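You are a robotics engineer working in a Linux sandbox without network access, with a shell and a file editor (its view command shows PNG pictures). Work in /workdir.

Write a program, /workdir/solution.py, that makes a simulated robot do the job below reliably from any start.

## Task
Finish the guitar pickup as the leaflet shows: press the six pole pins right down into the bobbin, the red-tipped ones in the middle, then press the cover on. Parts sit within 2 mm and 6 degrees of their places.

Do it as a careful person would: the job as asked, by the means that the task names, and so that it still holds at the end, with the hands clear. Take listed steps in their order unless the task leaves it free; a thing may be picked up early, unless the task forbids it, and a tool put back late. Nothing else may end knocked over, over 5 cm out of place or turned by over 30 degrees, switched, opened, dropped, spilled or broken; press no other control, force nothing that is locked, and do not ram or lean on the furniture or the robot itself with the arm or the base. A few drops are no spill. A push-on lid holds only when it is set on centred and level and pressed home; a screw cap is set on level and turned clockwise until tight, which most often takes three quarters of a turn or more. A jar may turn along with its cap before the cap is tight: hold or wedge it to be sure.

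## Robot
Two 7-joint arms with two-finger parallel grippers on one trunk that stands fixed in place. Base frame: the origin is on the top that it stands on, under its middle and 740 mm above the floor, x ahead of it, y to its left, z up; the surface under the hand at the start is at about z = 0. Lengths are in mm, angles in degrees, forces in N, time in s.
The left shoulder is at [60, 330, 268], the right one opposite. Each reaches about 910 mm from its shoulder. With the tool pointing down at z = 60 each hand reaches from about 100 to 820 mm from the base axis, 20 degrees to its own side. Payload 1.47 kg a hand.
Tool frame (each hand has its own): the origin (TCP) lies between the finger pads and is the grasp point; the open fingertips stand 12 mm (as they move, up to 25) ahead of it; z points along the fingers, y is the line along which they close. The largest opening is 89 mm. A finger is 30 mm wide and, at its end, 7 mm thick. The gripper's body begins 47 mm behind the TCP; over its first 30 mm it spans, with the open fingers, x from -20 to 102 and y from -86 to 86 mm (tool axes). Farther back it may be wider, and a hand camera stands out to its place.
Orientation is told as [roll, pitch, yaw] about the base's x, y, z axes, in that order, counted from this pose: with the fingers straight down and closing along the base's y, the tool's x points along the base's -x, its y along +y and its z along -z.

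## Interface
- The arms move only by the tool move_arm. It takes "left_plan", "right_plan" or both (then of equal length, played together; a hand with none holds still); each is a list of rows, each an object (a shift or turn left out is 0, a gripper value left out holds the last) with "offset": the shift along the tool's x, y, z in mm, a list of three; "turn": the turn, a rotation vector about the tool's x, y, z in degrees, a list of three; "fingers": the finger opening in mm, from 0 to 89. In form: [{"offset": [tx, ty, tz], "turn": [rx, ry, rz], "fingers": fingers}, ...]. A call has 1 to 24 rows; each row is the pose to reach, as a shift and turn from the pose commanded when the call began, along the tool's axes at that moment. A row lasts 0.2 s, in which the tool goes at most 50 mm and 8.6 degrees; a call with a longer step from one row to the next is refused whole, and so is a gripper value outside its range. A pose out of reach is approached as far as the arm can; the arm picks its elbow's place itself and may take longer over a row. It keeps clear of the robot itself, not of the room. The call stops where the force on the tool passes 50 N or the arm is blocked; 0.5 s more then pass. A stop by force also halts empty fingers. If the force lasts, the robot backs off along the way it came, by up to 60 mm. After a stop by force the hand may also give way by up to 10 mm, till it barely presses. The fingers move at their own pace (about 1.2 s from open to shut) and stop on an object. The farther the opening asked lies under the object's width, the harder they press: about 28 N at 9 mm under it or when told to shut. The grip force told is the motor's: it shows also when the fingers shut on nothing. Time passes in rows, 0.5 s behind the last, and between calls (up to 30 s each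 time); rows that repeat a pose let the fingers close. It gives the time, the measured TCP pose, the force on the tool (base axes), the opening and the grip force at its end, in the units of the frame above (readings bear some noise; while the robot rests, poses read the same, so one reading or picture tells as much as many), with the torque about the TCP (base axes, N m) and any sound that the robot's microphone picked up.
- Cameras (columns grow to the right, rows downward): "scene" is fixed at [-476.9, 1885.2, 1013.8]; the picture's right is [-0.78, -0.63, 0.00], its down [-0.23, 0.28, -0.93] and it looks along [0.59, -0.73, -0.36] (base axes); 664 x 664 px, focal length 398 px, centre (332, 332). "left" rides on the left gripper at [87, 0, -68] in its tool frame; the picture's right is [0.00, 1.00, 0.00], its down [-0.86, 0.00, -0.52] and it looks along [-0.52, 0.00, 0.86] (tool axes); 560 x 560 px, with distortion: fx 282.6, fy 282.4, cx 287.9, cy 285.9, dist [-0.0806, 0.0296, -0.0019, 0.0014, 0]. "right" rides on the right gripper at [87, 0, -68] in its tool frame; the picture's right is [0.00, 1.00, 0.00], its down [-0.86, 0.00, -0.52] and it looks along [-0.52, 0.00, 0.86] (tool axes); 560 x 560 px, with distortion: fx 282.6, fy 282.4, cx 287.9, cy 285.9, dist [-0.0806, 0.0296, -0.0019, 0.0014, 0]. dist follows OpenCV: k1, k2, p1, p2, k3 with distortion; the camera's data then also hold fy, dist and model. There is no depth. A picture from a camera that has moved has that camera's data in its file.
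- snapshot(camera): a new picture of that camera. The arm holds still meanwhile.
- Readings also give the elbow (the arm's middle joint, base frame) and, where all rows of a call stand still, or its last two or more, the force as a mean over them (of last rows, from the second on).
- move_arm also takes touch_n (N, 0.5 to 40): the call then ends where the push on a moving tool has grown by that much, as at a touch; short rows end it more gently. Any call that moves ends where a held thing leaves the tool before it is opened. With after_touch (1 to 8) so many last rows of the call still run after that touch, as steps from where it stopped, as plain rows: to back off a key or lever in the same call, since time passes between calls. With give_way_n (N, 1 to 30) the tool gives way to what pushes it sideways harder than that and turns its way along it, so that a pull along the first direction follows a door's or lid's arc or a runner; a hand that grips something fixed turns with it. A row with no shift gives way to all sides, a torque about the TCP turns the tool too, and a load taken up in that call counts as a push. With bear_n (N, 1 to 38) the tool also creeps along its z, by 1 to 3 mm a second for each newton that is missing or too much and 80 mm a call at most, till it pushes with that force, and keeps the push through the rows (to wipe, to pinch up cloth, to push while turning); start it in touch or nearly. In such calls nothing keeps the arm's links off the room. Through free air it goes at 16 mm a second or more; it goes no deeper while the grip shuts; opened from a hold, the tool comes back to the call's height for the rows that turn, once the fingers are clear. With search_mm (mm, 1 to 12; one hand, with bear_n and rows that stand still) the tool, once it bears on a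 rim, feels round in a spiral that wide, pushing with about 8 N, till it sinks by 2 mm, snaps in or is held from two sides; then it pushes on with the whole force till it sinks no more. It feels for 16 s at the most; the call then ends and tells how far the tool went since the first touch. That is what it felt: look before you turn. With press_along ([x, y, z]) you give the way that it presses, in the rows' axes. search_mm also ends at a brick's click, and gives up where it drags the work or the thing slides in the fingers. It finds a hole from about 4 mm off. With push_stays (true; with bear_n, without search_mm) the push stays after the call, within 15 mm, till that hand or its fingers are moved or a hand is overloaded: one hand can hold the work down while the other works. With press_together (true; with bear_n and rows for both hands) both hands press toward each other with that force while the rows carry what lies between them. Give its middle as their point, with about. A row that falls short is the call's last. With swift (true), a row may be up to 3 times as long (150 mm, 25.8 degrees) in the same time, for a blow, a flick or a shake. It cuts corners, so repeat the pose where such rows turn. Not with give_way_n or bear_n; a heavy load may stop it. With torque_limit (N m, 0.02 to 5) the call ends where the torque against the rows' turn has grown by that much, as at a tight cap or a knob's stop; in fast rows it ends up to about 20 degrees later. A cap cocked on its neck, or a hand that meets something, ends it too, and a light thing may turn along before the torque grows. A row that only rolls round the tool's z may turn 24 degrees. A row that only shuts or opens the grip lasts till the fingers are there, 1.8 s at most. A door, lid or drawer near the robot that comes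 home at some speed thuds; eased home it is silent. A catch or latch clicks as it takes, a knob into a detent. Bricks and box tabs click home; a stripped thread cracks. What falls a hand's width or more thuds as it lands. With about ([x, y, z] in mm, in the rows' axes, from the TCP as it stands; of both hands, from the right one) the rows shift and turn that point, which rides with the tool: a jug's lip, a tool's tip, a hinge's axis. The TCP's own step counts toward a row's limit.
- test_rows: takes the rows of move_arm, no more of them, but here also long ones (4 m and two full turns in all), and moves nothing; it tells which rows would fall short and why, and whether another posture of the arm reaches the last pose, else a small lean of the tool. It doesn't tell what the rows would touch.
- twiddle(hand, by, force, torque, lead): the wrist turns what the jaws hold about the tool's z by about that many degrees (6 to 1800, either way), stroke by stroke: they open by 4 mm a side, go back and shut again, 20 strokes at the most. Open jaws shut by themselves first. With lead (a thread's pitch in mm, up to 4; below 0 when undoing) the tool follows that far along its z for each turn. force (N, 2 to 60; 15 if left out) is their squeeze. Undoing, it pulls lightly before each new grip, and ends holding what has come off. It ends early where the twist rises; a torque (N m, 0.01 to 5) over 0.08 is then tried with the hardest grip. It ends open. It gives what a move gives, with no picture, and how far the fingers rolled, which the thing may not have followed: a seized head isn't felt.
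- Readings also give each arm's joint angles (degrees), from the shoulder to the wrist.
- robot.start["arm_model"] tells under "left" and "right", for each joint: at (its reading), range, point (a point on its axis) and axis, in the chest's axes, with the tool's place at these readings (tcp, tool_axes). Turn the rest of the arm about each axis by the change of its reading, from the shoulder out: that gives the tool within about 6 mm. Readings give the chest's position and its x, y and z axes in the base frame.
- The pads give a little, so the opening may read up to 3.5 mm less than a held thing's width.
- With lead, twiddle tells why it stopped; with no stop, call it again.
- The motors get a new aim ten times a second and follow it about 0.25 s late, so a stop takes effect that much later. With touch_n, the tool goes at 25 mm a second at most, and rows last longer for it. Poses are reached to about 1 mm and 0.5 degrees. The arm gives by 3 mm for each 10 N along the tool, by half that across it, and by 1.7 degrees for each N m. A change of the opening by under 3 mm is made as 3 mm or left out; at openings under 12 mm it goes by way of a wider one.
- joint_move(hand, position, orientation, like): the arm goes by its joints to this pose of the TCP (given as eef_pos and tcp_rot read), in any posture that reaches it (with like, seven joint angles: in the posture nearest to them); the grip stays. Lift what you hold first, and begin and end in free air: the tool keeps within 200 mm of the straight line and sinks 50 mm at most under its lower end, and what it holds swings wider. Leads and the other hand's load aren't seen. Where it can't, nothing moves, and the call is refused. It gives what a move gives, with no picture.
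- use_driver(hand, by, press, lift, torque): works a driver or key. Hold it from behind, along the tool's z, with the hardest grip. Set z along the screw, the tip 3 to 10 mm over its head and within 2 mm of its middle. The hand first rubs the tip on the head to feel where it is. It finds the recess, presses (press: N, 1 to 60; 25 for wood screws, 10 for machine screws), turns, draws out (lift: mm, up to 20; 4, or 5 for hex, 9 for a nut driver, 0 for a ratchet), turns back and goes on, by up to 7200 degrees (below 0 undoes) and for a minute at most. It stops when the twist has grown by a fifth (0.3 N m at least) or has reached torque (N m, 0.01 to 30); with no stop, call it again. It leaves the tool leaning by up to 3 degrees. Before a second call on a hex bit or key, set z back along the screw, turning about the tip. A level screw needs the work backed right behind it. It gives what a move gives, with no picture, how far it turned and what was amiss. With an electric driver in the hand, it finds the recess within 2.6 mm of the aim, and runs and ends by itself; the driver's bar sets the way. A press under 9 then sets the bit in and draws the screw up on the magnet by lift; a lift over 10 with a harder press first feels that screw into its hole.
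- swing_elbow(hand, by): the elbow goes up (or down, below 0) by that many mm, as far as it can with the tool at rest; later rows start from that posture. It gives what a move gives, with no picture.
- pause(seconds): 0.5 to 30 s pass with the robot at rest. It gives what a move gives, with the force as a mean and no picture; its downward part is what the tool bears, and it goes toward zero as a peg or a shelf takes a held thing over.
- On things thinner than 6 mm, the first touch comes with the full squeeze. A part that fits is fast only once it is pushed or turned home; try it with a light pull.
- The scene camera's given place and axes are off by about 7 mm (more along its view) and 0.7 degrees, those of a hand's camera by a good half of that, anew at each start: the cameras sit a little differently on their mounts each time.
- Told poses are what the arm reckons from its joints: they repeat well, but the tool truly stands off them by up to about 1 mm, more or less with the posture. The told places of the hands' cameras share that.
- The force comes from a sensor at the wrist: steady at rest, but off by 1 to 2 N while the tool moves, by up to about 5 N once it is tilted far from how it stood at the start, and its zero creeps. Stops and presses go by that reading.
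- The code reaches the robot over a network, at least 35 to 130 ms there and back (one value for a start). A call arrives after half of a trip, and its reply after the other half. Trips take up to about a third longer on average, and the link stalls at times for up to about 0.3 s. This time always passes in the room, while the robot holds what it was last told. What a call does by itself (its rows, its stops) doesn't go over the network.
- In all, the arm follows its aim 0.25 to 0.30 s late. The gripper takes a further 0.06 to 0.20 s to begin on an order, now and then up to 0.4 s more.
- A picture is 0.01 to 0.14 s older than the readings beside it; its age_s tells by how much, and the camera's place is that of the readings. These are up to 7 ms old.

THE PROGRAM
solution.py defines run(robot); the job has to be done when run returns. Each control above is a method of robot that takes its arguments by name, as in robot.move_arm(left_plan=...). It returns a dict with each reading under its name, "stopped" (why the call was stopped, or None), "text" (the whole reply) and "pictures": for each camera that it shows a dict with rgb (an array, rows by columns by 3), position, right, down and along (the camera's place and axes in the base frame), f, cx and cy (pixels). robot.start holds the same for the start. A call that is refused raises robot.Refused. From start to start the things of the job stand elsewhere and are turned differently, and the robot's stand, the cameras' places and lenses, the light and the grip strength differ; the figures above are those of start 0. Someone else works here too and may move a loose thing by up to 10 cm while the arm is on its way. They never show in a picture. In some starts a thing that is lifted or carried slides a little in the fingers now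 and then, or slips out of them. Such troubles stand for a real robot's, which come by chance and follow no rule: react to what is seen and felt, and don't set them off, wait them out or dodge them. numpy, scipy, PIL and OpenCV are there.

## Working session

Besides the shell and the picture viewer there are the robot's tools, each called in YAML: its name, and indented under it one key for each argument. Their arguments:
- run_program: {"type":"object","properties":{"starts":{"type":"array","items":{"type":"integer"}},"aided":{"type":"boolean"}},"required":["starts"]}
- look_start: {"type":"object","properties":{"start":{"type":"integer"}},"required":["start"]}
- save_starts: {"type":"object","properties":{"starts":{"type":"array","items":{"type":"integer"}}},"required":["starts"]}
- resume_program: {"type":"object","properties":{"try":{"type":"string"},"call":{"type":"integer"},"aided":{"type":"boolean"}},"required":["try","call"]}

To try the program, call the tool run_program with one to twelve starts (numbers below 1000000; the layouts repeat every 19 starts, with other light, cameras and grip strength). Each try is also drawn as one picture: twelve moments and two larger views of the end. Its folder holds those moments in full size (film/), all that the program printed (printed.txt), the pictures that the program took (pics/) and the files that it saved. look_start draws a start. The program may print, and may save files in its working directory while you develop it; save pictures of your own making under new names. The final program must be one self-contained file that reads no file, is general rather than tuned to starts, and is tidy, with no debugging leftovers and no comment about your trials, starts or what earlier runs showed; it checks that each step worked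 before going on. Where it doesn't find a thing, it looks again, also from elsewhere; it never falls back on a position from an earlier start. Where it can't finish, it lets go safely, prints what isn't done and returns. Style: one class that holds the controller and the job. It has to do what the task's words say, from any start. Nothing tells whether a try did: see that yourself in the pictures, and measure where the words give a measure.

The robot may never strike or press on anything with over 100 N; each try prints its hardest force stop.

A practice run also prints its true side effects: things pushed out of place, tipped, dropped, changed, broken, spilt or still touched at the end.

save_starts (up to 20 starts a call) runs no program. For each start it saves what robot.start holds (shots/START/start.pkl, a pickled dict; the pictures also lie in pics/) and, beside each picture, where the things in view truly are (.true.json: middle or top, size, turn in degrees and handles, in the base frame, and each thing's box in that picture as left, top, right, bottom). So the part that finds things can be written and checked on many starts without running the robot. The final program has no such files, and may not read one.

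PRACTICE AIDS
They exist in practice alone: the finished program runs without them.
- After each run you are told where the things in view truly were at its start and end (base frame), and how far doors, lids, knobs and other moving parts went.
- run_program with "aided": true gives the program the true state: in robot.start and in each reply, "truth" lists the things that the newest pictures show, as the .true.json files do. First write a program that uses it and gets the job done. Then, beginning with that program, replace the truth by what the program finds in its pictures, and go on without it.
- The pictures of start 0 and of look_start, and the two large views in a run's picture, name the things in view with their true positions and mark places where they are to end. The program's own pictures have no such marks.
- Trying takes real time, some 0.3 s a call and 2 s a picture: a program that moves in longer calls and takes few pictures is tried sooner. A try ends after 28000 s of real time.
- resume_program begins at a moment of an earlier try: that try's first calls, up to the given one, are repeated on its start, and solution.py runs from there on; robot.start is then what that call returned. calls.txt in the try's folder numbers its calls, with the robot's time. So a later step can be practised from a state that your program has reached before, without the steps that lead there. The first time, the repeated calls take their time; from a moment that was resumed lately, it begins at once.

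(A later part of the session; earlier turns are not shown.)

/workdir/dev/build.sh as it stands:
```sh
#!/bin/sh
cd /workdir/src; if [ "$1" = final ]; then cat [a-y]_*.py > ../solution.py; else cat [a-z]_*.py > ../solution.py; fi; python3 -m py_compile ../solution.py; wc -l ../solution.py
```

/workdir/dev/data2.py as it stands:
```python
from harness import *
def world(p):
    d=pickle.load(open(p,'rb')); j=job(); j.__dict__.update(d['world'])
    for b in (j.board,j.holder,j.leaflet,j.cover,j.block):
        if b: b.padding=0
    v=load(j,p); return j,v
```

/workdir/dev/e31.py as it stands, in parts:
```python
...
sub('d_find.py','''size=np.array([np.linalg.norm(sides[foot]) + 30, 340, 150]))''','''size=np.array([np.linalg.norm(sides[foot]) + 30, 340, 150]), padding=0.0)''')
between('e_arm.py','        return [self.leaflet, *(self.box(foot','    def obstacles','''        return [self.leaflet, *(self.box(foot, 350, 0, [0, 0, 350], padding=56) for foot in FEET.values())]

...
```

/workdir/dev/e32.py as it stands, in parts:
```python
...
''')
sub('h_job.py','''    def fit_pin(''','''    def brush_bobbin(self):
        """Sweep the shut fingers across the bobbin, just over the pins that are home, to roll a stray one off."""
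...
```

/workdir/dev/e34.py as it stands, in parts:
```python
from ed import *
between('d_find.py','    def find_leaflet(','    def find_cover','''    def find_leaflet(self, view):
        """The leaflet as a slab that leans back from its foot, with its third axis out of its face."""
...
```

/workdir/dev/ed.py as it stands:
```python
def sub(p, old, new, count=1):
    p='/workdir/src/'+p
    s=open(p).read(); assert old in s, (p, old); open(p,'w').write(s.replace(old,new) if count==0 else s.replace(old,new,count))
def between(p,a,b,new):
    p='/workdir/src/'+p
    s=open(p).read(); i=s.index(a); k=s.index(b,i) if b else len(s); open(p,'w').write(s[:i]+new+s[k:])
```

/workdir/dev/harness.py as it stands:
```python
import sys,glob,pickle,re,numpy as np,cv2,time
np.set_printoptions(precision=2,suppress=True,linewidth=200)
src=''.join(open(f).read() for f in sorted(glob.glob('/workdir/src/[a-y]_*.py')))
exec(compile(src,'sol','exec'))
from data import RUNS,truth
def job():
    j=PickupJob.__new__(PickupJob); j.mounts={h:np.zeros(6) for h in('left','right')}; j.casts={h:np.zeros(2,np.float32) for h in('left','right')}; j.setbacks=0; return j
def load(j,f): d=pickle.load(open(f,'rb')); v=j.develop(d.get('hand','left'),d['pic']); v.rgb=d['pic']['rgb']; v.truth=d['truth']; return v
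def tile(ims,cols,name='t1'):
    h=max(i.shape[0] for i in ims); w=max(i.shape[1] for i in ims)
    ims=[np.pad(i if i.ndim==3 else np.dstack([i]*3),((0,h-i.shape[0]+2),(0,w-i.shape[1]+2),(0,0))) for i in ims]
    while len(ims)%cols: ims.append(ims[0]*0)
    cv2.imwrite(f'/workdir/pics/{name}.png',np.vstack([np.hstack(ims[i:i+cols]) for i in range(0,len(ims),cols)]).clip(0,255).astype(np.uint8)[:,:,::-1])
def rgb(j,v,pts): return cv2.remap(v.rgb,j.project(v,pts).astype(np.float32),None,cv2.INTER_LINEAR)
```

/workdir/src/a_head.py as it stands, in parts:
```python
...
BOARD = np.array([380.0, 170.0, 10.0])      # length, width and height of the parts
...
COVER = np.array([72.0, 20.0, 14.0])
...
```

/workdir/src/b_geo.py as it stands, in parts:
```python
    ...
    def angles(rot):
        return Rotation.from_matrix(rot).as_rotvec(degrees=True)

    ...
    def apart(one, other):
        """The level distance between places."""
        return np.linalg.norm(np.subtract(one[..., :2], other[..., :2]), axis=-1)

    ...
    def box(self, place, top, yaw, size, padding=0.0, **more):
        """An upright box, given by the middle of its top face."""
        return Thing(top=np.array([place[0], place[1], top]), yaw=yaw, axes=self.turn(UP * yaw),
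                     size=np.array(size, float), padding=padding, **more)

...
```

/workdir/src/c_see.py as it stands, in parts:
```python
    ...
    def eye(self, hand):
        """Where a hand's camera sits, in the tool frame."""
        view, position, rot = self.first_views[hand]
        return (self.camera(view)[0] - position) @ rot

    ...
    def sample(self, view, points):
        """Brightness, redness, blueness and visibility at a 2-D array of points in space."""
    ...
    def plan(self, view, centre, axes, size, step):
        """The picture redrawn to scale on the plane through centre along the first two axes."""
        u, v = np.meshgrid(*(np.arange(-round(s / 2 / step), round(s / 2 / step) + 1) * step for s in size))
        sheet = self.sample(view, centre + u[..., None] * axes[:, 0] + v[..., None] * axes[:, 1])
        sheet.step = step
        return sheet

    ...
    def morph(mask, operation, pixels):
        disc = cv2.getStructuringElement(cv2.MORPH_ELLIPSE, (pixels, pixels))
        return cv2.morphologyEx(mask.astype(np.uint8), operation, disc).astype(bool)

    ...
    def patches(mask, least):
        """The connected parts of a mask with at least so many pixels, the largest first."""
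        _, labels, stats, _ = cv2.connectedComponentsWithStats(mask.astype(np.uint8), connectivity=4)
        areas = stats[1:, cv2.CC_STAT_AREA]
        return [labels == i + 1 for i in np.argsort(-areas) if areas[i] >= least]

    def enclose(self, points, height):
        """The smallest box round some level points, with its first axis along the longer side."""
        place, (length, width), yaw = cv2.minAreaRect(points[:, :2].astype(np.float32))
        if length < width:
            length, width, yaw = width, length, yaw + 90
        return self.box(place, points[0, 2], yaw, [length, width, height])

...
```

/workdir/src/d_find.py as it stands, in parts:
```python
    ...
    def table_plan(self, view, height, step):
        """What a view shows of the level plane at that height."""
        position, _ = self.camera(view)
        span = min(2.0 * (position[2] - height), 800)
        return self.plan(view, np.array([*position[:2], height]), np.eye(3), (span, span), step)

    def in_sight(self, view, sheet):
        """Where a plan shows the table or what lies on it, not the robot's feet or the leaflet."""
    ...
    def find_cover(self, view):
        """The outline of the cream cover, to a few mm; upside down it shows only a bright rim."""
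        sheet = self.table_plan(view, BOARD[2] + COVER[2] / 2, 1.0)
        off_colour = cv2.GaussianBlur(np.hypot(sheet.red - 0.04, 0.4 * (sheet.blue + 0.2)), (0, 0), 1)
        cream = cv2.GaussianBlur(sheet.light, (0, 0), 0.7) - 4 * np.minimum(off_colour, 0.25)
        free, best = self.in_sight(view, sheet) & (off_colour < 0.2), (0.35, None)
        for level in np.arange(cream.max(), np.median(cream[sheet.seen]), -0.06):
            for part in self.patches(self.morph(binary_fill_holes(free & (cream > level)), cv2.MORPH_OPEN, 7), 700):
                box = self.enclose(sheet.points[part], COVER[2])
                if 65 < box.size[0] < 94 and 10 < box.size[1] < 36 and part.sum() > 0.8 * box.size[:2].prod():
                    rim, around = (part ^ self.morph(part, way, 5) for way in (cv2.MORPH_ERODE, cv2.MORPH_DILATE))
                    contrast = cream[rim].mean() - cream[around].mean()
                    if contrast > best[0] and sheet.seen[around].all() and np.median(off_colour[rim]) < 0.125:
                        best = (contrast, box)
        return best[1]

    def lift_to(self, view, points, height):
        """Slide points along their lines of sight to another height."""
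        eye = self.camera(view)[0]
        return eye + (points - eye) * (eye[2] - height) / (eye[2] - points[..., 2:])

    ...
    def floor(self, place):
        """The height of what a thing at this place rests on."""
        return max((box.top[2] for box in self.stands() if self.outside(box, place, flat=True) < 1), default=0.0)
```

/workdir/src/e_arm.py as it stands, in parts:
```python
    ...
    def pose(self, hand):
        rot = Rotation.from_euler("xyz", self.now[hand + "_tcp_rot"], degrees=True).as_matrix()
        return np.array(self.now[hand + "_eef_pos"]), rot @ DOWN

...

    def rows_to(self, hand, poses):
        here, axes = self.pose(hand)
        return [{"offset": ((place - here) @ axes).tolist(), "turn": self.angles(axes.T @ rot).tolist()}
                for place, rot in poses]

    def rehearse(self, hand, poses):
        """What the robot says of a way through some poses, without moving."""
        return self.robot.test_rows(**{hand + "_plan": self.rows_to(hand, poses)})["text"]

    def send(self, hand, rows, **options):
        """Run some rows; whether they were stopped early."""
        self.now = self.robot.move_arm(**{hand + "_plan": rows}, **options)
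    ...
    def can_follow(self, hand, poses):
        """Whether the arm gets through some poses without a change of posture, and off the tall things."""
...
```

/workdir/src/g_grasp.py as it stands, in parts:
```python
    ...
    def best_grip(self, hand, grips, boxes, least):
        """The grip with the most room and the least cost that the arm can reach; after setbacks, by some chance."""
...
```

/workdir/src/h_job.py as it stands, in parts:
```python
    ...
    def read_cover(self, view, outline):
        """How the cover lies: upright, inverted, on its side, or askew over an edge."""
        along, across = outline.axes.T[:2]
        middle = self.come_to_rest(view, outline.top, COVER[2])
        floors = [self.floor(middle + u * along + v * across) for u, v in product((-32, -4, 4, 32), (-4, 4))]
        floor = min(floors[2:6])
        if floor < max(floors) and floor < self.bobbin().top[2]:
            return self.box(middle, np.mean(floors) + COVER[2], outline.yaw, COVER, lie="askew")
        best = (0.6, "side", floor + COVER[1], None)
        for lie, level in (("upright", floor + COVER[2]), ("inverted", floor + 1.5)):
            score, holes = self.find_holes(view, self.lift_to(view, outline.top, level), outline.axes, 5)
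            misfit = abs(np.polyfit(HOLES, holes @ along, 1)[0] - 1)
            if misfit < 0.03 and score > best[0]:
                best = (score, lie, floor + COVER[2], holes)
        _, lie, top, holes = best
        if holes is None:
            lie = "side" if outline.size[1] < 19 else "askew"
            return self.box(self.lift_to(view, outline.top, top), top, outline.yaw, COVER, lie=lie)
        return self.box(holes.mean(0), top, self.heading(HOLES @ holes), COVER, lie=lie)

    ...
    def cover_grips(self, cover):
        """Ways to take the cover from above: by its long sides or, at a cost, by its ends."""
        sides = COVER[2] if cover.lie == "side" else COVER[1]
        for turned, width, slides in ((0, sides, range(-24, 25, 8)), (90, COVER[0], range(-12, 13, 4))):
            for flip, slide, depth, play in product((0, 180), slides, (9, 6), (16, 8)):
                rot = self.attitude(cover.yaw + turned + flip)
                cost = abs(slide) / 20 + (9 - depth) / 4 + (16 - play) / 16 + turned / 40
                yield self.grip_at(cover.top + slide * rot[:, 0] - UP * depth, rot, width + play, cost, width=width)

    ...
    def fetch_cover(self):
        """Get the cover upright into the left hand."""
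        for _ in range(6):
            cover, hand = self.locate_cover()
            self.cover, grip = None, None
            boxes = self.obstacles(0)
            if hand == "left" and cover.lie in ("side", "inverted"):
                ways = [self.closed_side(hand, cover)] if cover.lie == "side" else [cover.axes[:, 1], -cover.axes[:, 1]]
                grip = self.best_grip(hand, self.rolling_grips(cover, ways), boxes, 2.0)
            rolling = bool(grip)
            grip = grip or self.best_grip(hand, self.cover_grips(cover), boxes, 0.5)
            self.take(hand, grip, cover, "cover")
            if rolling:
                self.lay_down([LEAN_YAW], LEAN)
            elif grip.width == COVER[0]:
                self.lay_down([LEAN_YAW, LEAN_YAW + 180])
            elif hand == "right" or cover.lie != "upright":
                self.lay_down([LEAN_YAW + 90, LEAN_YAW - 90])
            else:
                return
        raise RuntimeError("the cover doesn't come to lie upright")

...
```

run_program:
  starts: [303,302,312,313]
  aided: true

```text
start 303: the program ran to its end; ended at 1442 s after 776 calls; force stops 0; side effects: none; picture: runs/038_start303/film.png
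truly, at the start (base frame, mm): clamped pickup bobbin middle [256.0, -210.0, 29.0], turned -110.0 degrees; plain pole pin middle [229.0, -53.0, 22.0], turned -91.0 degrees; plain pole pin middle [228.0, -101.0, 22.0], turned -91.0 degrees; red-tipped pole pin middle [229.0, -77.0, 23.0], turned -91.0 degrees; red-tipped pole pin middle [338.0, -134.0, 13.0], turned -110.0 degrees; plain pole pin middle [272.0, -11.0, 3.0], turned 69.0 degrees; plain pole pin middle [301.0, -80.0, 13.0], turned 121.0 degrees; cream pickup cover middle [249.0, -407.0, 14.0], turned -146.0 degrees; pickup board middle [253.0, -207.0, 9.0], turned -91.0 degrees; pickup leaflet middle [520.0, -311.0, 133.0], turned -96.0 degrees
truly, at the end (base frame, mm): clamped pickup bobbin middle [257.0, -210.0, 29.0], turned -110.0 degrees; plain pole pin middle [251.0, -225.0, 41.0], turned -111.0 degrees; plain pole pin middle [262.0, -195.0, 41.0], turned -111.0 degrees; red-tipped pole pin middle [255.0, -215.0, 42.0], turned -111.0 degrees; red-tipped pole pin middle [258.0, -205.0, 42.0], turned -129.0 degrees; plain pole pin middle [265.0, -186.0, 41.0], turned -16.0 degrees; plain pole pin middle [248.0, -235.0, 41.0], turned -2.0 degrees; cream pickup cover middle [250.0, -407.0, 14.0], turned -147.0 degrees; pickup board middle [253.0, -207.0, 9.0], turned -91.0 degrees; pickup leaflet middle [520.0, -311.0, 133.0], turned -96.0 degrees
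Looking again: the fingers didn't get the plain pin.
Looking again: the plain pin left the fingers.
Looking again: there is no room to take the plain pin.
Looking again: there is no room to take the cover.
Looking again: there is no room to take the cover.
Looking again: there is no room to take the cover.
Looking again: there is no room to take the cover.
Looking again: there is no room to take the cover.
Looking again: there is no room to take the cover.
Looking again: there is no room to take the cover.
Looking again: there is no room to take the cover.
Looking again: there is no room to take the cover.
Looking again: the cover is not to be seen.
Looking again: there is no room to take the cover.
Looking again: there is no room to take the cover.
Not done: 0 pins and the cover are not pressed home.

start 302: the program ran to its end; ended at 1029 s after 571 calls; force stops 0; side effects: none; picture: runs/038_start302/film.png
truly, at the start (base frame, mm): clamped pickup bobbin middle [253.0, -16.0, 29.0], turned -86.0 degrees; plain pole pin middle [234.0, 182.0, 3.0], turned -137.0 degrees; plain pole pin middle [230.0, 89.0, 22.0], turned -86.0 degrees; red-tipped pole pin middle [227.0, 155.0, 13.0], turned -123.0 degrees; red-tipped pole pin middle [315.0, 25.0, 13.0], turned 171.0 degrees; plain pole pin middle [310.0, 171.0, 13.0], turned -160.0 degrees; plain pole pin middle [260.0, 115.0, 22.0], turned -86.0 degrees; cream pickup cover middle [201.0, -128.0, 17.0], turned -6.0 degrees; pickup leaflet middle [547.0, 47.0, 133.0], turned -89.0 degrees; pickup board middle [263.0, -16.0, 9.0], turned -86.0 degrees
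truly, at the end (base frame, mm): clamped pickup bobbin middle [253.0, -17.0, 29.0], turned -86.0 degrees; plain pole pin middle [251.0, 9.0, 41.0], turned 92.0 degrees; plain pole pin middle [254.0, -32.0, 41.0], turned -86.0 degrees; red-tipped pole pin middle [253.0, -11.0, 42.0], turned -26.0 degrees; red-tipped pole pin middle [253.0, -22.0, 42.0], turned -112.0 degrees; plain pole pin middle [255.0, -43.0, 41.0], turned -63.0 degrees; plain pole pin middle [252.0, -1.0, 41.0], turned 92.0 degrees; cream pickup cover middle [253.0, -17.0, 41.0], turned 94.0 degrees; pickup board middle [263.0, -16.0, 9.0], turned -86.0 degrees; pickup leaflet middle [547.0, 47.0, 133.0], turned -89.0 degrees
Looking again: the fingers didn't get the red pin.
Looking again: the plain pin left the fingers.

start 312: the program ran to its end; ended at 1112 s after 605 calls; force stops 0; side effects: none; picture: runs/038_start312/film.png
truly, at the start (base frame, mm): clamped pickup bobbin middle [245.0, -160.0, 29.0], turned -90.0 degrees; red-tipped pole pin middle [272.0, -77.0, 13.0], turned 9.0 degrees; plain pole pin middle [275.0, 14.0, 13.0], turned 35.0 degrees; cream pickup cover middle [287.0, -273.0, 17.0], turned 59.0 degrees; pickup leaflet middle [523.0, -212.0, 133.0], turned -73.0 degrees; pickup board middle [255.0, -160.0, 9.0], turned -90.0 degrees
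truly, at the end (base frame, mm): clamped pickup bobbin middle [246.0, -179.0, 29.0], turned -90.0 degrees; plain pole pin middle [246.0, -153.0, 41.0], turned -109.0 degrees; plain pole pin middle [246.0, -194.0, 41.0], turned -90.0 degrees; red-tipped pole pin middle [246.0, -173.0, 42.0], turned 68.0 degrees; red-tipped pole pin middle [246.0, -184.0, 42.0], turned -118.0 degrees; plain pole pin middle [246.0, -205.0, 41.0], turned -118.0 degrees; plain pole pin middle [246.0, -163.0, 41.0], turned -91.0 degrees; cream pickup cover middle [246.0, -179.0, 41.0], turned 90.0 degrees; pickup board middle [255.0, -160.0, 9.0], turned -90.0 degrees; pickup leaflet middle [523.0, -212.0, 133.0], turned -73.0 degrees
Looking again: the fingers didn't get the red pin.

start 313: the program ran to its end; ended at 1541 s after 863 calls; force stops 0; side effects: none; picture: runs/038_start313/film.png
truly, at the start (base frame, mm): clamped pickup bobbin middle [223.0, -67.0, 29.0], turned -144.0 degrees; plain pole pin middle [211.0, 134.0, 13.0], turned -112.0 degrees; plain pole pin middle [228.0, 63.0, 22.0], turned -92.0 degrees; red-tipped pole pin middle [228.0, 87.0, 23.0], turned -92.0 degrees; red-tipped pole pin middle [260.0, 62.0, 23.0], turned -92.0 degrees; plain pole pin middle [335.0, 96.0, 13.0], turned 118.0 degrees; plain pole pin middle [286.0, 75.0, 13.0], turned -137.0 degrees; cream pickup cover middle [163.0, -217.0, 17.0], turned -49.0 degrees; pickup leaflet middle [528.0, -64.0, 133.0], turned -87.0 degrees; pickup board middle [250.0, -44.0, 9.0], turned -92.0 degrees
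truly, at the end (base frame, mm): clamped pickup bobbin middle [223.0, -68.0, 29.0], turned -144.0 degrees; plain pole pin middle [202.0, -83.0, 41.0], turned -90.0 degrees; plain pole pin middle [211.0, -77.0, 41.0], turned -143.0 degrees; red-tipped pole pin middle [227.0, -64.0, 42.0], turned -143.0 degrees; red-tipped pole pin middle [219.0, -71.0, 42.0], turned -169.0 degrees; plain pole pin middle [236.0, -58.0, 41.0], turned -163.0 degrees; plain pole pin middle [244.0, -52.0, 41.0], turned -43.0 degrees; cream pickup cover middle [223.0, -68.0, 41.0], turned 36.0 degrees; pickup board middle [250.0, -44.0, 9.0], turned -92.0 degrees; pickup leaflet middle [528.0, -64.0, 133.0], turned -87.0 degrees
Looking again: the plain pin left the fingers.
Looking again: the plain pin left the fingers.
Looking again: the plain pin left the fingers.
Looking again: the plain pin left the fingers.
```

```bash
cd /workdir/runs; grep -E "locate_cover|RAISED|find_leaflet|calibrate" 038_start303/trace.txt | cut -c1-200 | sed -n 1,40p; grep -E "locate_cover|best_grip" 036_start132/trace.txt | tail -8 | cut -c1-200; for r in 038_*; do echo $r $(grep -c "can_follow.*True" $r/trace.txt) $(grep -c "can_follow.*False" $r/trace.txt) $(grep END $r/trace.txt | sed 's/.*cpu//'); done
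```

```text
  12.7 find_leaflet (<hand=left position=[ 200.5 -215.5  379.8]>) -> <top=[ 512.5 -310.1  137.1] padding=0.00>
 394.7 take RAISED the fingers didn't get the plain pin
 394.7 fit_pin RAISED the fingers didn't get the plain pin
 400.3 find_leaflet (<hand=left position=[ 195.6 -206.   388.9]>) -> <top=[ 510.2 -308.5  137.1] padding=0.00>
 528.0 glide RAISED the plain pin left the fingers
 528.0 lay_down RAISED the plain pin left the fingers
 528.0 fit_pin RAISED the plain pin left the fingers
 534.1 find_leaflet (<hand=left position=[ 195.  -206.3  389.3]>) -> <top=[ 509.6 -308.8  137.1] padding=0.00>
 688.7 take RAISED there is no room to take the plain pin
 688.7 fit_pin RAISED there is no room to take the plain pin
 723.7 find_leaflet (<hand=left position=[ 195.7 -206.6  389.5]>) -> <top=[ 510.2 -307.1  137.1] padding=0.00>
1031.6 locate_cover () -> (<top=[ 248.6 -408.4   16.5] yaw=33.27 padding=0.00 lie=askew>, right)
1031.6 take RAISED there is no room to take the cover
1031.6 fit_cover RAISED there is no room to take the cover
1046.1 find_leaflet (<hand=left position=[ 196.4 -205.1  389.6]>) -> <top=[ 510.9 -307.6  137.1] padding=0.00>
1070.9 locate_cover () -> (<top=[ 248.5 -408.4   16.5] yaw=33.02 padding=0.00 lie=askew>, right)
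1070.9 take RAISED there is no room to take the cover
1070.9 fit_cover RAISED there is no room to take the cover
1084.9 find_leaflet (<hand=left position=[ 196.5 -204.5  390.3]>) -> <top=[ 509.1 -309.1  137.1] padding=0.00>
1101.4 locate_cover () -> (<top=[ 248.7 -408.2   16.5] yaw=33.37 padding=0.00 lie=askew>, right)
1101.4 take RAISED there is no room to take the cover
1101.4 fit_cover RAISED there is no room to take the cover
1116.0 find_leaflet (<hand=left position=[ 195.7 -203.9  389.8]>) -> <top=[ 510.3 -306.4  137.1] padding=0.00>
1132.2 locate_cover () -> (<top=[ 248.7 -408.2   16.5] yaw=33.37 padding=0.00 lie=askew>, right)
1132.2 take RAISED there is no room to take the cover
1132.2 fit_cover RAISED there is no room to take the cover
1146.4 find_leaflet (<hand=left position=[ 196.  -205.4  388.8]>) -> <top=[ 510.6 -308.   137.1] padding=0.00>
1163.4 locate_cover () -> (<top=[ 248.6 -408.1   16.5] yaw=33.39 padding=0.00 lie=askew>, right)
1163.4 take RAISED there is no room to take the cover
1163.4 fit_cover RAISED there is no room to take the cover
1177.8 find_leaflet (<hand=left position=[ 195.7 -206.   389.4]>) -> <top=[ 510.3 -306.5  137.1] padding=0.00>
1193.3 locate_cover () -> (<top=[ 248.6 -408.5   16.5] yaw=33.02 padding=0.00 lie=askew>, right)
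1193.3 take RAISED there is no room to take the cover
1193.3 fit_cover RAISED there is no room to take the cover
1207.2 find_leaflet (<hand=left position=[ 197.1 -204.5  390.6]>) -> <top=[ 509.7 -309.   137.1] padding=0.00>
1226.0 locate_cover () -> (<top=[ 248.7 -408.8   16.5] yaw=32.74 padding=0.00 lie=askew>, right)
1226.0 take RAISED there is no room to take the cover
1226.0 fit_cover RAISED there is no room to take the cover
1240.2 find_leaflet (<hand=left position=[ 196.  -204.8  388.7]>) -> <top=[ 510.6 -307.3  137.1] padding=0.00>
1257.5 locate_cover () -> (<top=[ 248.7 -408.4   16.5] yaw=33.39 padding=0.00 lie=askew>, right)
1096.7 best_grip (left, , 5.00) -> <position=[352.6 355.8  24.3] opening=14 cost=0 width=6.00 room=160.75 rating=-1.78 aside=[ 0.1  0.4 -0. ]>
1136.2 best_grip (left, , 0.00) -> <position=[343.8 337.7  35.3] opening=14 cost=0.30 width=6.00 room=155.31 rating=-2.67 aside=[ 0.9 -0.5  0. ]>
1202.4 locate_cover () -> (<top=[ 250.1 -408.2   16.5] yaw=33.69 padding=0.00 lie=askew>, right)
1202.4 best_grip (right, , 0.50) -> <position=[ 236.7 -417.1   33.9] opening=36.00 cost=1.55 width=20.00 room=0.50 rating=2.51 aside=[-0.8 -0.6  0. ]>
1251.2 locate_cover () -> (<top=[343.2 291.6  14. ] yaw=169.04 padding=0.00 lie=upright>, left)
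1251.2 best_grip (left, , 0.50) -> <position=[343.2 291.6  28.4] opening=36.00 cost=0.00 width=20.00 room=174.34 rating=-3.00 aside=[ 1.  -0.2  0. ]>
1381.1 locate_cover () -> (<top=[345.1 339.6  14. ] yaw=80.67 padding=0.00 lie=upright>, left)
1381.1 best_grip (left, , 0.50) -> <position=[345.1 339.6  28.4] opening=36.00 cost=0.00 width=20.00 room=141.01 rating=-2.94 aside=[0.2 1.  0. ]>
038_start302 21 1 103.45820829
038_start303 18 2 265.67372303499997
038_start312 21 2 112.996809224
038_start313 27 4 122.066617533
```

```bash
cd /workdir/dev; export OMP_NUM_THREADS=1 OPENBLAS_NUM_THREADS=1; grep -B2 "locate_cover" ../runs/038_start303/trace.txt | grep -E "pic" | head -3; grep -n "1257\|12[6-9][0-9]\.\|13[0-9][0-9]\.[0-9] .*RAISED" ../runs/038_start303/trace.txt | grep -E "RAISED|locate" | head; cat > c41.py <<'E'
from data2 import *
n=int(sys.argv[1])
j,v=world('/workdir/runs/038_start303/p%03d.pkl'%n)
print(j.board.top, [ (t['name'],t['centre'],t['yaw'],t['tilt']) for t in v.truth if 'cover' in t['name']])
tile([v.rgb, rgb(j,v,j.plan(v,np.array([250,-407,17.]),np.eye(3),(160,160),0.3).points)],2)
E
n=$(grep -B2 "locate_cover" ../runs/038_start303/trace.txt | grep -oE "pic [0-9]+" | head -1 | cut -d' ' -f2); python3 c41.py $n; grep -n "can_follow.*False" -B3 -A3 ../runs/038_start313/trace.txt | cut -c1-170 | head -60
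```

```text
1031.6 pic 74
1070.9 pic 80
1101.4 pic 84
1028:1257.5 locate_cover () -> (<top=[ 248.7 -408.4   16.5] yaw=33.39 padding=0.00 lie=askew>, right)
1030:1257.5 take RAISED there is no room to take the cover
1031:1257.5 fit_cover RAISED there is no room to take the cover
1057:1294.4 locate_cover () -> (<top=[ 248.7 -408.4   16.5] yaw=33.02 padding=0.00 lie=askew>, right)
1059:1294.4 take RAISED there is no room to take the cover
1060:1294.4 fit_cover RAISED there is no room to take the cover
1101:1360.2 locate_cover RAISED the cover is not to be seen
1102:1360.2 fit_cover RAISED the cover is not to be seen
1130:1396.5 take RAISED there is no room to take the cover
1131:1396.5 fit_cover RAISED there is no room to take the cover
[ 253.71 -205.8    10.  ] [('cream pickup cover', [250.0, -407.0, 14.0], -147.0, 16)]
529- 646.2     mv1 fing=0.0 l [320.3, 288.6, 35.4] [0.4, 0.3, -92.0] F [-0.2, -0.2, 0.1] op 6.5  
530- 647.0     mv1 l [320.3, 288.6, 35.5] [0.4, 0.3, -92.0] F [-0.4, -0.1, -0.1] op 6.5  
531- 647.0 take (left, <position=[320.6 288.2  35.3] opening=14 cost=0.00 width=6.00 room=119.88 rating=-2.58 aside=[0. 1. 0.]>, <top=[320.6 288.2  17. ] yaw=87.95 paddin
532: 647.0 can_follow (left) -> False
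533: 647.0 can_follow (left) -> False
534- 647.0 glide (left, [282.7 -26.4 157.1], R) -> False
535- 650.6     mv6 l [320.5, 288.3, 135.0] [0.4, 0.3, -92.0] F [-0.6, -0.1, -0.2] op 6.5  
536- 653.5     swing l [339.7, 126.5, 157.6] [0.1, 4.4, 142.7] F [-1.0, -0.8, -0.2] op 0.0 stopped: the held thing left the tool ['heard: thud']
--
781- 975.5     mv1 fing=0.0 l [399.6, 126.6, 25.1] [0.0, 0.0, -6.8] F [-0.4, -0.9, -0.3] op 6.0  
782- 976.3     mv1 l [399.6, 126.6, 25.1] [0.0, 0.0, -6.8] F [-0.6, -0.8, -0.1] op 6.0  
783- 976.3 take (left, <position=[399.7 126.3  25.6] opening=13.00 cost=0.36 width=6.00 skew=0 room=5.28 rating=-2.64 aside=[-1.   0.1  0. ]>, <top=[408.6 125.3   6. ] ya
784: 976.3 can_follow (left) -> False
785: 976.3 can_follow (left) -> False
786- 976.3 glide (left, [346.6 299.   24.3], R) -> False
787- 979.4     mv7 l [399.1, 126.1, 134.6] [0.0, 0.0, -6.9] F [-0.4, -1.0, -0.5] op 6.0  
788- 985.0     swing l [346.7, 298.9, 134.0] [0.0, -0.1, -99.9] F [-0.6, -1.2, -0.2] op 6.0  
```

View /workdir/pics/t1.png

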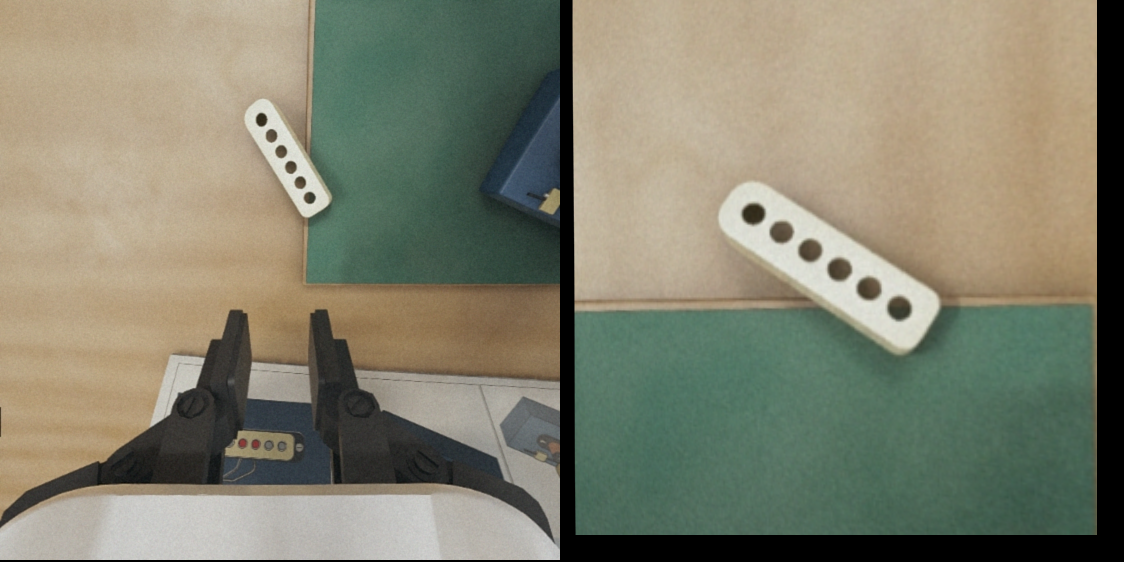

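```bash
cd /workdir/dev; export OMP_NUM_THREADS=1 OPENBLAS_NUM_THREADS=1; python3 - <<'E'
from ed import *
between('e_arm.py','''    def rows_to(self''','''    def rehearse''','''    def rows_to(self, hand, poses):
        """Rows through some poses, with turns that go on beyond half a circle."""
        (here, axes), rows, last = self.pose(hand), [], np.zeros(3)
        for place, rot in poses:
            short = self.angles(axes.T @ rot)
            long = short * (1 - 360 / max(np.linalg.norm(short), 1e-6))
            last = min(short, long, key=lambda turn: np.linalg.norm(turn - last))
            rows.append({"offset": ((place - here) @ axes).tolist(), "turn": last.tolist()})
        return rows

''')
sub('h_job.py','''            return self.box(middle, np.mean(floors) + COVER[2], outline.yaw, COVER, lie="askew")''',
'''            return self.box(middle, 0.4 * floor + 0.6 * max(floors) + COVER[2], outline.yaw, COVER, lie="askew")''')
sub('h_job.py','''product((0, 180), slides, (9, 6), (16, 8))''','''product((0, 180), slides, (9, 6, 3), (16, 8))''')
sub('h_job.py','''cost = abs(slide) / 20 + (9 - depth) / 4 + (16 - play) / 16 + turned / 40''','''cost = abs(slide) / 20 + ((9 - depth) / 3.5) ** 2 + (16 - play) / 16 + turned / 40''')
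sub('h_job.py','''self.best_grip(hand, self.cover_grips(cover), boxes, 0.5)''','''self.best_grip(hand, self.cover_grips(cover), boxes, 0.5 - min(self.setbacks, 2))''')
E
sh build.sh; grep -n "snapshot" ../runs/038_start303/calls.txt | awk '$2>990 && $2<1035'; awk '$1>1296 && $1<1362' ../runs/038_start303/trace.txt | grep -vE "swing|mv" | cut -c1-150
```

```text
1478 ../solution.py
564:564 997.6 s snapshot
573:573 1013.5 s snapshot
575:575 1015.1 s snapshot
577:577 1019.0 s snapshot
581:581 1031.7 s snapshot
1297.0 glide (left, [315.  -89.4 310.6], R) -> False
1305.3 pic 112
1305.3 glide (left, [ 295.6 -206.1  343.8], R) -> False
1307.1 pic 113
1307.1 find_leaflet (<hand=left position=[ 195.2 -207.   388.8]>) -> <top=[ 509.8 -309.5  137.1] padding=0.00>
1307.1 survey () -> None
1307.1 glide (left, [ 332.5 -207.7  162.6], R) -> False
1311.8 pic 114
1311.8 measure_block () -> <hand=left position=[ 257.2 -208.2  242. ]> <top=[ 256.7 -210.3   32. ] yaw=70.17 padding=0.00> [0.66, 0.6, 0.52, 0.69, 0.9
1311.8 glide (left, [315.  -89.4 310.6], R) -> False
1313.4 pic 115
1313.4 glide (left, [ 315.  -259.4  310.6], R) -> False
1318.7 pic 116
1318.7 glide (right, [ 326.1 -412.8  118.1], R) -> False
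1331.9 pic 117
1331.9 glide (left, [335.   90.6 310.6], R) -> False
1342.1 pic 118
1342.1 glide (left, [405.  -99.4 310.6], R) -> False
1345.9 pic 119
1345.9 glide (left, [245.  -59.4 310.6], R) -> False
1349.6 pic 120
1349.6 glide (right, [ 327.1 -413.1  118.1], R) -> False
1360.2 pic 121
1360.2 locate_cover RAISED the cover is not to be seen
1360.2 fit_cover RAISED the cover is not to be seen
1361.5 glide (left, [315.  -89.4 310.6], R) -> False
```

```bash
cd /workdir/dev; export OMP_NUM_THREADS=1 OPENBLAS_NUM_THREADS=1; cat > c42.py <<'E'
from data2 import *
ims=[]
for n in (74,80,111,117,121,115,116,118,119,120):
    j,v=world('/workdir/runs/038_start303/p%03d.pkl'%n)
    view=v; self=j
    sheet = self.table_plan(view, BOARD[2] + COVER[2] / 2, 1.0)
    off_colour = cv2.GaussianBlur(np.hypot(sheet.red - 0.04, 0.4 * (sheet.blue + 0.2)), (0, 0), 1)
    cream = cv2.GaussianBlur(sheet.light, (0, 0), 0.7) - 4 * np.minimum(off_colour, 0.25)
    free = self.in_sight(view, sheet) & (off_colour < 0.2); out=[]
    for level in np.arange(cream.max(), np.median(cream[sheet.seen]), -0.06):
        for part in self.patches(self.morph(binary_fill_holes(free & (cream > level)), cv2.MORPH_OPEN, 7), 700):
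            box = self.enclose(sheet.points[part], COVER[2])
            if 65 < box.size[0] < 94 and 10 < box.size[1] < 36 and part.sum() > 0.8 * box.size[:2].prod():
                rim, around = (part ^ self.morph(part, way, 5) for way in (cv2.MORPH_ERODE, cv2.MORPH_DILATE))
                out.append((round(float(cream[rim].mean() - cream[around].mean()),2), round(float(np.median(off_colour[rim])),3), sheet.seen[around].all(), np.median(sheet.red[rim]).round(2), np.median(sheet.blue[rim]).round(2)))
    print(n,v.hand,j.casts[v.hand],j.find_cover(v) is not None,sorted(out)[-1:])
    if n in (74,117): ims.append(v.rgb)
tile(ims,2)
E
python3 c42.py
```

```text
74 right [0. 0.] True [(0.36, 0.056, np.True_, np.float32(0.01), np.float32(-0.08))]
80 right [0. 0.] True [(0.37, 0.055, np.True_, np.float32(0.01), np.float32(-0.08))]
111 right [0. 0.] True [(0.36, 0.055, np.True_, np.float32(0.01), np.float32(-0.08))]
117 right [0. 0.] False [(0.34, 0.056, np.True_, np.float32(0.01), np.float32(-0.08))]
121 right [0. 0.] False [(0.34, 0.056, np.True_, np.float32(0.01), np.float32(-0.08))]
115 left [-0.01  0.01] False [(0.34, 0.049, np.True_, np.float32(0.08), np.float32(-0.23))]
116 left [-0.01  0.01] True [(0.42, 0.045, np.True_, np.float32(0.08), np.float32(-0.22))]
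118 left [-0.01  0.01] False []
119 left [-0.01  0.01] False []
120 left [-0.01  0.01] True [(0.37, 0.046, np.True_, np.float32(0.08), np.float32(-0.23))]
```

View /workdir/pics/t1.png

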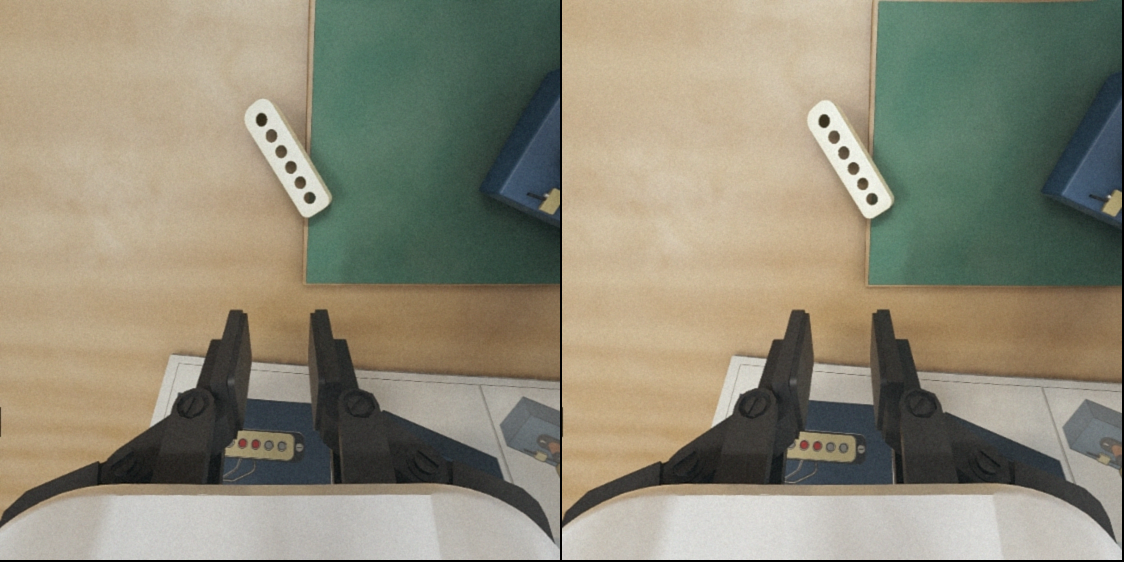

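```bash
cd /workdir/dev; export OMP_NUM_THREADS=1 OPENBLAS_NUM_THREADS=1; cat > c43.py <<'E'
from data2 import *
from multiprocessing import Pool
import random
cv2.setNumThreads(1)
def one(p):
    try: j,v=world(p)
    except Exception: return []
    if not j.board or v.truth is None or j.held: return []
    view=v; self=j
    tr=[np.array(t['centre']) for t in v.truth if 'cover' in t['name']]
    sheet = self.table_plan(view, BOARD[2] + COVER[2] / 2, 1.0)
    off_colour = cv2.GaussianBlur(np.hypot(sheet.red - 0.04, 0.4 * (sheet.blue + 0.2)), (0, 0), 1)
    cream = cv2.GaussianBlur(sheet.light, (0, 0), 0.7) - 4 * np.minimum(off_colour, 0.25)
    free = self.in_sight(view, sheet) & (off_colour < 0.2); best={}
    for level in np.arange(cream.max(), np.median(cream[sheet.seen]), -0.06):
        for part in self.patches(self.morph(binary_fill_holes(free & (cream > level)), cv2.MORPH_OPEN, 7), 700):
            box = self.enclose(sheet.points[part], COVER[2])
            if 65 < box.size[0] < 94 and 10 < box.size[1] < 36 and part.sum() > 0.8 * box.size[:2].prod():
                rim, around = (part ^ self.morph(part, way, 5) for way in (cv2.MORPH_ERODE, cv2.MORPH_DILATE))
                c=float(cream[rim].mean() - cream[around].mean())
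                if sheet.seen[around].all() and np.median(off_colour[rim]) < 0.125:
                    ok=bool(tr) and j.apart(j.lift_to(v,box.top,tr[0][2]),tr[0])<20
                    if c>best.get(ok,(-9,))[0]: best[ok]=(c,ok,p,box.top,j.floor(box.top) if j.holder and j.block else -1)
    return list(best.values())
random.seed(1); P=[]
for d in sorted(glob.glob('/workdir/runs/0[23]*')):
    f=sorted(glob.glob(d+'/p???.pkl'))
    P+=f[:9]+f[-12:]+random.sample(f,min(len(f),4))
print(len(P))
L=sum(Pool(2).map(one,sorted(set(P)),8),[])
pickle.dump(L,open('c43.pkl','wb'))
T=sorted([l for l in L if l[1]],key=lambda l:l[0]); F=sorted([l for l in L if not l[1]],key=lambda l:-l[0])
print(len(T),len(F))
for l in T[:25]: print('T %.2f'%l[0],l[2][14:],l[3],l[4])
for l in F[:25]: print('F %.2f'%l[0],l[2][14:],l[3],l[4])
E
time python3 c43.py
```

```text
1356
471 57
T 0.26 024_start75/p043.pkl [ 251.25 -413.44   17.  ] 0.0
T 0.26 024_start75/p046.pkl [ 251.36 -413.44   17.  ] 0.0
T 0.27 024_start75/p040.pkl [ 251.26 -413.52   17.  ] 0.0
T 0.30 024_start75/p002.pkl [ 251.2  -413.54   17.  ] -1
T 0.32 036_start130/p006.pkl [ 316.58 -208.79   17.  ] -1
T 0.33 036_start133/p019.pkl [ 301.7 -206.8   17. ] 0.0
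T 0.34 038_start303/p121.pkl [ 248.57 -408.54   17.  ] 0.0
T 0.34 024_start75/p049.pkl [ 250.8  -412.35   17.  ] 0.0
T 0.35 038_start303/p122.pkl [ 251.78 -410.47   17.  ] 0.0
T 0.35 038_start303/p125.pkl [ 251.33 -410.52   17.  ] 0.0
T 0.35 038_start303/p128.pkl [ 251.74 -410.34   17.  ] 0.0
T 0.35 038_start303/p131.pkl [ 248.79 -408.77   17.  ] 0.0
T 0.35 038_start303/p127.pkl [ 248.79 -408.6    17.  ] 0.0
T 0.36 029_start127/p225.pkl [ 365.22 -236.4    17.  ] 0.0
T 0.37 036_start131/p027.pkl [ 198.58 -131.87   17.  ] 10.0
T 0.37 029_start127/p227.pkl [ 366.75 -236.59   17.  ] 0.0
T 0.38 035_start126/p079.pkl [ 254.08 -107.31   17.  ] 47.0
T 0.38 038_start303/p129.pkl [ 252.   -410.03   17.  ] 0.0
T 0.38 038_start303/p123.pkl [ 251.68 -409.83   17.  ] 0.0
T 0.39 038_start303/p107.pkl [ 252.29 -410.4    17.  ] 0.0
T 0.39 038_start303/p002.pkl [ 247.89 -420.39   17.  ] -1
T 0.39 038_start303/p132.pkl [ 251.03 -411.03   17.  ] 0.0
T 0.40 026_start94/p046.pkl [ 245.57 -407.56   17.  ] 0.0
T 0.42 026_start94/p002.pkl [ 248.46 -405.73   17.  ] -1
T 0.43 036_start132/p002.pkl [ 253.72 -410.95   17.  ] -1
F 0.43 038_start312/p002.pkl [ 536.33 -386.79   17.  ] -1
F 0.42 026_start80/p002.pkl [ 517.79 -261.05   17.  ] -1
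F 0.41 026_start79/p002.pkl [ 464.28 -360.44   17.  ] -1
F 0.40 038_start303/p002.pkl [ 479.83 -482.95   17.  ] -1
F 0.40 036_start137/p002.pkl [ 508.42 -242.97   17.  ] -1
F 0.39 028_start116/p002.pkl [ 493.61 -289.92   17.  ] -1
F 0.38 026_start79/p050.pkl [ 462.18 -356.55   17.  ] 0.0
F 0.38 036_start134/p002.pkl [ 517.36 -246.     17.  ] -1
F 0.38 026_start79/p054.pkl [ 462.2  -356.01   17.  ] 0.0
F 0.38 036_start136/p002.pkl [ 458.53 -356.09   17.  ] -1
F 0.37 024_start60/p002.pkl [ 463.28 -356.09   17.  ] -1
F 0.36 038_start302/p002.pkl [515.2 -94.1  17. ] -1
F 0.36 027_start98/p002.pkl [ 474.06 -347.95   17.  ] -1
F 0.35 026_start87/p002.pkl [515.7  -83.84  17.  ] -1
F 0.35 036_start132/p002.pkl [ 481.82 -471.55   17.  ] -1
F 0.34 026_start84/p002.pkl [ 543.29 -391.25   17.  ] -1
F 0.34 036_start131/p002.pkl [ 522.9 -101.5   17. ] -1
F 0.33 035_start126/p002.pkl [ 521.09 -266.72   17.  ] -1
F 0.33 027_start99/p002.pkl [ 521.38 -262.58   17.  ] -1
F 0.33 024_start59/p002.pkl [ 509.81 -300.71   17.  ] -1
F 0.32 027_start112/p002.pkl [532.4 -97.1  17. ] -1
F 0.32 028_start99/p002.pkl [ 522.52 -263.27   17.  ] -1
F 0.32 028_start120/p002.pkl [ 525.21 -163.17   17.  ] -1
F 0.32 029_start126/p002.pkl [ 521.26 -266.2    17.  ] -1
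F 0.31 036_start139/p002.pkl [ 524.79 -161.3    17.  ] -1
real	4m10.903s
user	7m45.837s
sys	0m27.725s
```

```bash
cd /workdir/dev; export OMP_NUM_THREADS=1 OPENBLAS_NUM_THREADS=1; cat > c44.py <<'E'
from data2 import *
L=pickle.load(open('c43.pkl','rb'))
F=sorted([l for l in L if not l[1] and 'p002' not in l[2] and 'p001' not in l[2]],key=lambda l:-l[0]); ims=[]
for l in F[:24]:
    print('F %.2f'%l[0],l[2][14:],l[3],l[4])
    j,v=world(l[2]); im=np.ascontiguousarray(rgb(j,v,j.plan(v,l[3],np.eye(3),(140,140),0.9).points)); cv2.putText(im,'%.2f'%l[0],(2,12),0,0.4,(255,0,0),1); ims.append(im)
for p,c in (('024_start75/p043',[251,-413,17]),('036_start133/p019',[302,-207,17])):
    j,v=world('/workdir/runs/%s.pkl'%p); ims.append(rgb(j,v,j.plan(v,np.array(c,float),np.eye(3),(140,140),0.9).points))
tile(ims,7)
E
python3 c44.py
```

```text
F 0.38 026_start79/p050.pkl [ 462.18 -356.55   17.  ] 0.0
F 0.38 026_start79/p054.pkl [ 462.2  -356.01   17.  ] 0.0
F 0.26 036_start129/p041.pkl [395.21  33.84  17.  ] 0.0
F 0.26 038_start303/p007.pkl [ 424.1  -320.43   17.  ] -1
F 0.23 024_start57/p048.pkl [ 403.39 -226.93   17.  ] 0.0
F 0.23 029_start127/p223.pkl [ 414.65 -198.64   17.  ] 0.0
F 0.21 036_start129/p027.pkl [246.55 -30.2   17.  ] 47.0
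F 0.21 028_start99/p065.pkl [245.73 -50.1   17.  ] 47.0
F 0.17 036_start132/p004.pkl [ 431.24 -271.4    17.  ] -1
F 0.15 036_start133/p007.pkl [ 400.85 -217.37   17.  ] -1
F 0.14 036_start130/p008.pkl [417.97 -23.76  17.  ] -1
F 0.12 024_start57/p006.pkl [418.27 -34.4   17.  ] -1
F 0.11 027_start110/p004.pkl [ 411.46 -104.26   17.  ] -1
F 0.11 028_start105/p089.pkl [372.49  30.66  17.  ] 0.0
F 0.10 024_start57/p052.pkl [414.87 -81.75  17.  ] 0.0
F 0.10 038_start303/p123.pkl [ 425.83 -279.3    17.  ] 0.0
F 0.10 028_start105/p093.pkl [373.    28.32  17.  ] 0.0
F 0.10 035_start123/p043.pkl [ 439.34 -238.74   17.  ] 0.0
F 0.09 026_start87/p052.pkl [434.68  33.82  17.  ] 0.0
F 0.08 029_start127/p220.pkl [461.02  97.46  17.  ] 0.0
F 0.08 026_start79/p057.pkl [ 411.63 -321.69   17.  ] 0.0
F 0.08 024_start75/p007.pkl [ 430.19 -276.59   17.  ] -1
F 0.07 027_start105/p161.pkl [449.5  164.23  17.  ] 0.0
F 0.06 036_start129/p031.pkl [352.5   29.06  17.  ] 0.0
```

View /workdir/pics/t1.png

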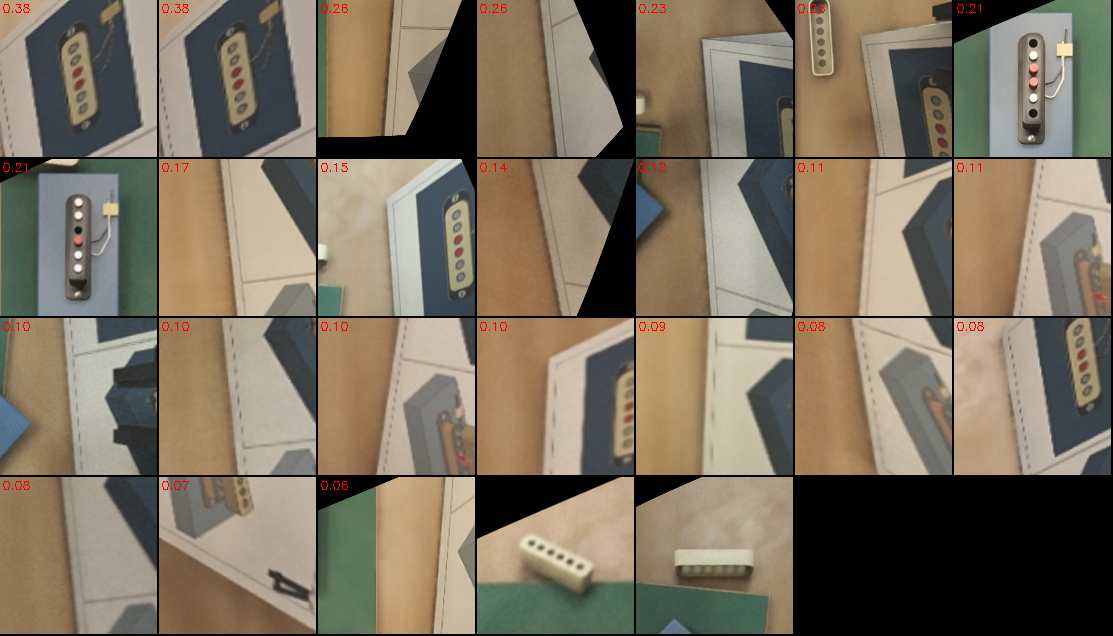

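```bash
cd /workdir/dev; export OMP_NUM_THREADS=1 OPENBLAS_NUM_THREADS=1; python3 - <<'E'
from ed import *
sub('d_find.py','''        free, best = self.in_sight(view, sheet) & (off_colour < 0.2), (0.35, None)
''','''        seen, best = self.in_sight(view, sheet), (0.25 - 0.01 * self.setbacks, None)
''')
sub('d_find.py','''            for part in self.patches(self.morph(binary_fill_holes(free & (cream > level)), cv2.MORPH_OPEN, 7), 700):
''','''            bright = binary_fill_holes(seen & (off_colour < 0.2) & (cream > level))
            for part in self.patches(self.morph(bright, cv2.MORPH_OPEN, 7), 700):
''')
sub('d_find.py','''and sheet.seen[around].all() and''','''and seen[around].all() and''')
E
cat > c45.py <<'E'
from data2 import *
from multiprocessing import Pool
cv2.setNumThreads(1)
L=pickle.load(open('c43.pkl','rb'))
def one(l):
    j,v=world(l[2]); c=j.find_cover(v)
    return l,c and j.apart(c.top,l[3])<10
R=Pool(2).map(one,[l for l in L if 'p002' not in l[2] and 'p001' not in l[2]])
print(len(R))
for l,f in R:
    if bool(f)!=l[1]: print('%.2f'%l[0],l[1],l[2][14:],l[3])
E
python3 c45.py; sh build.sh
```

```text
469
0.38 False 026_start79/p050.pkl [ 462.18 -356.55   17.  ]
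1479 ../solution.py
```

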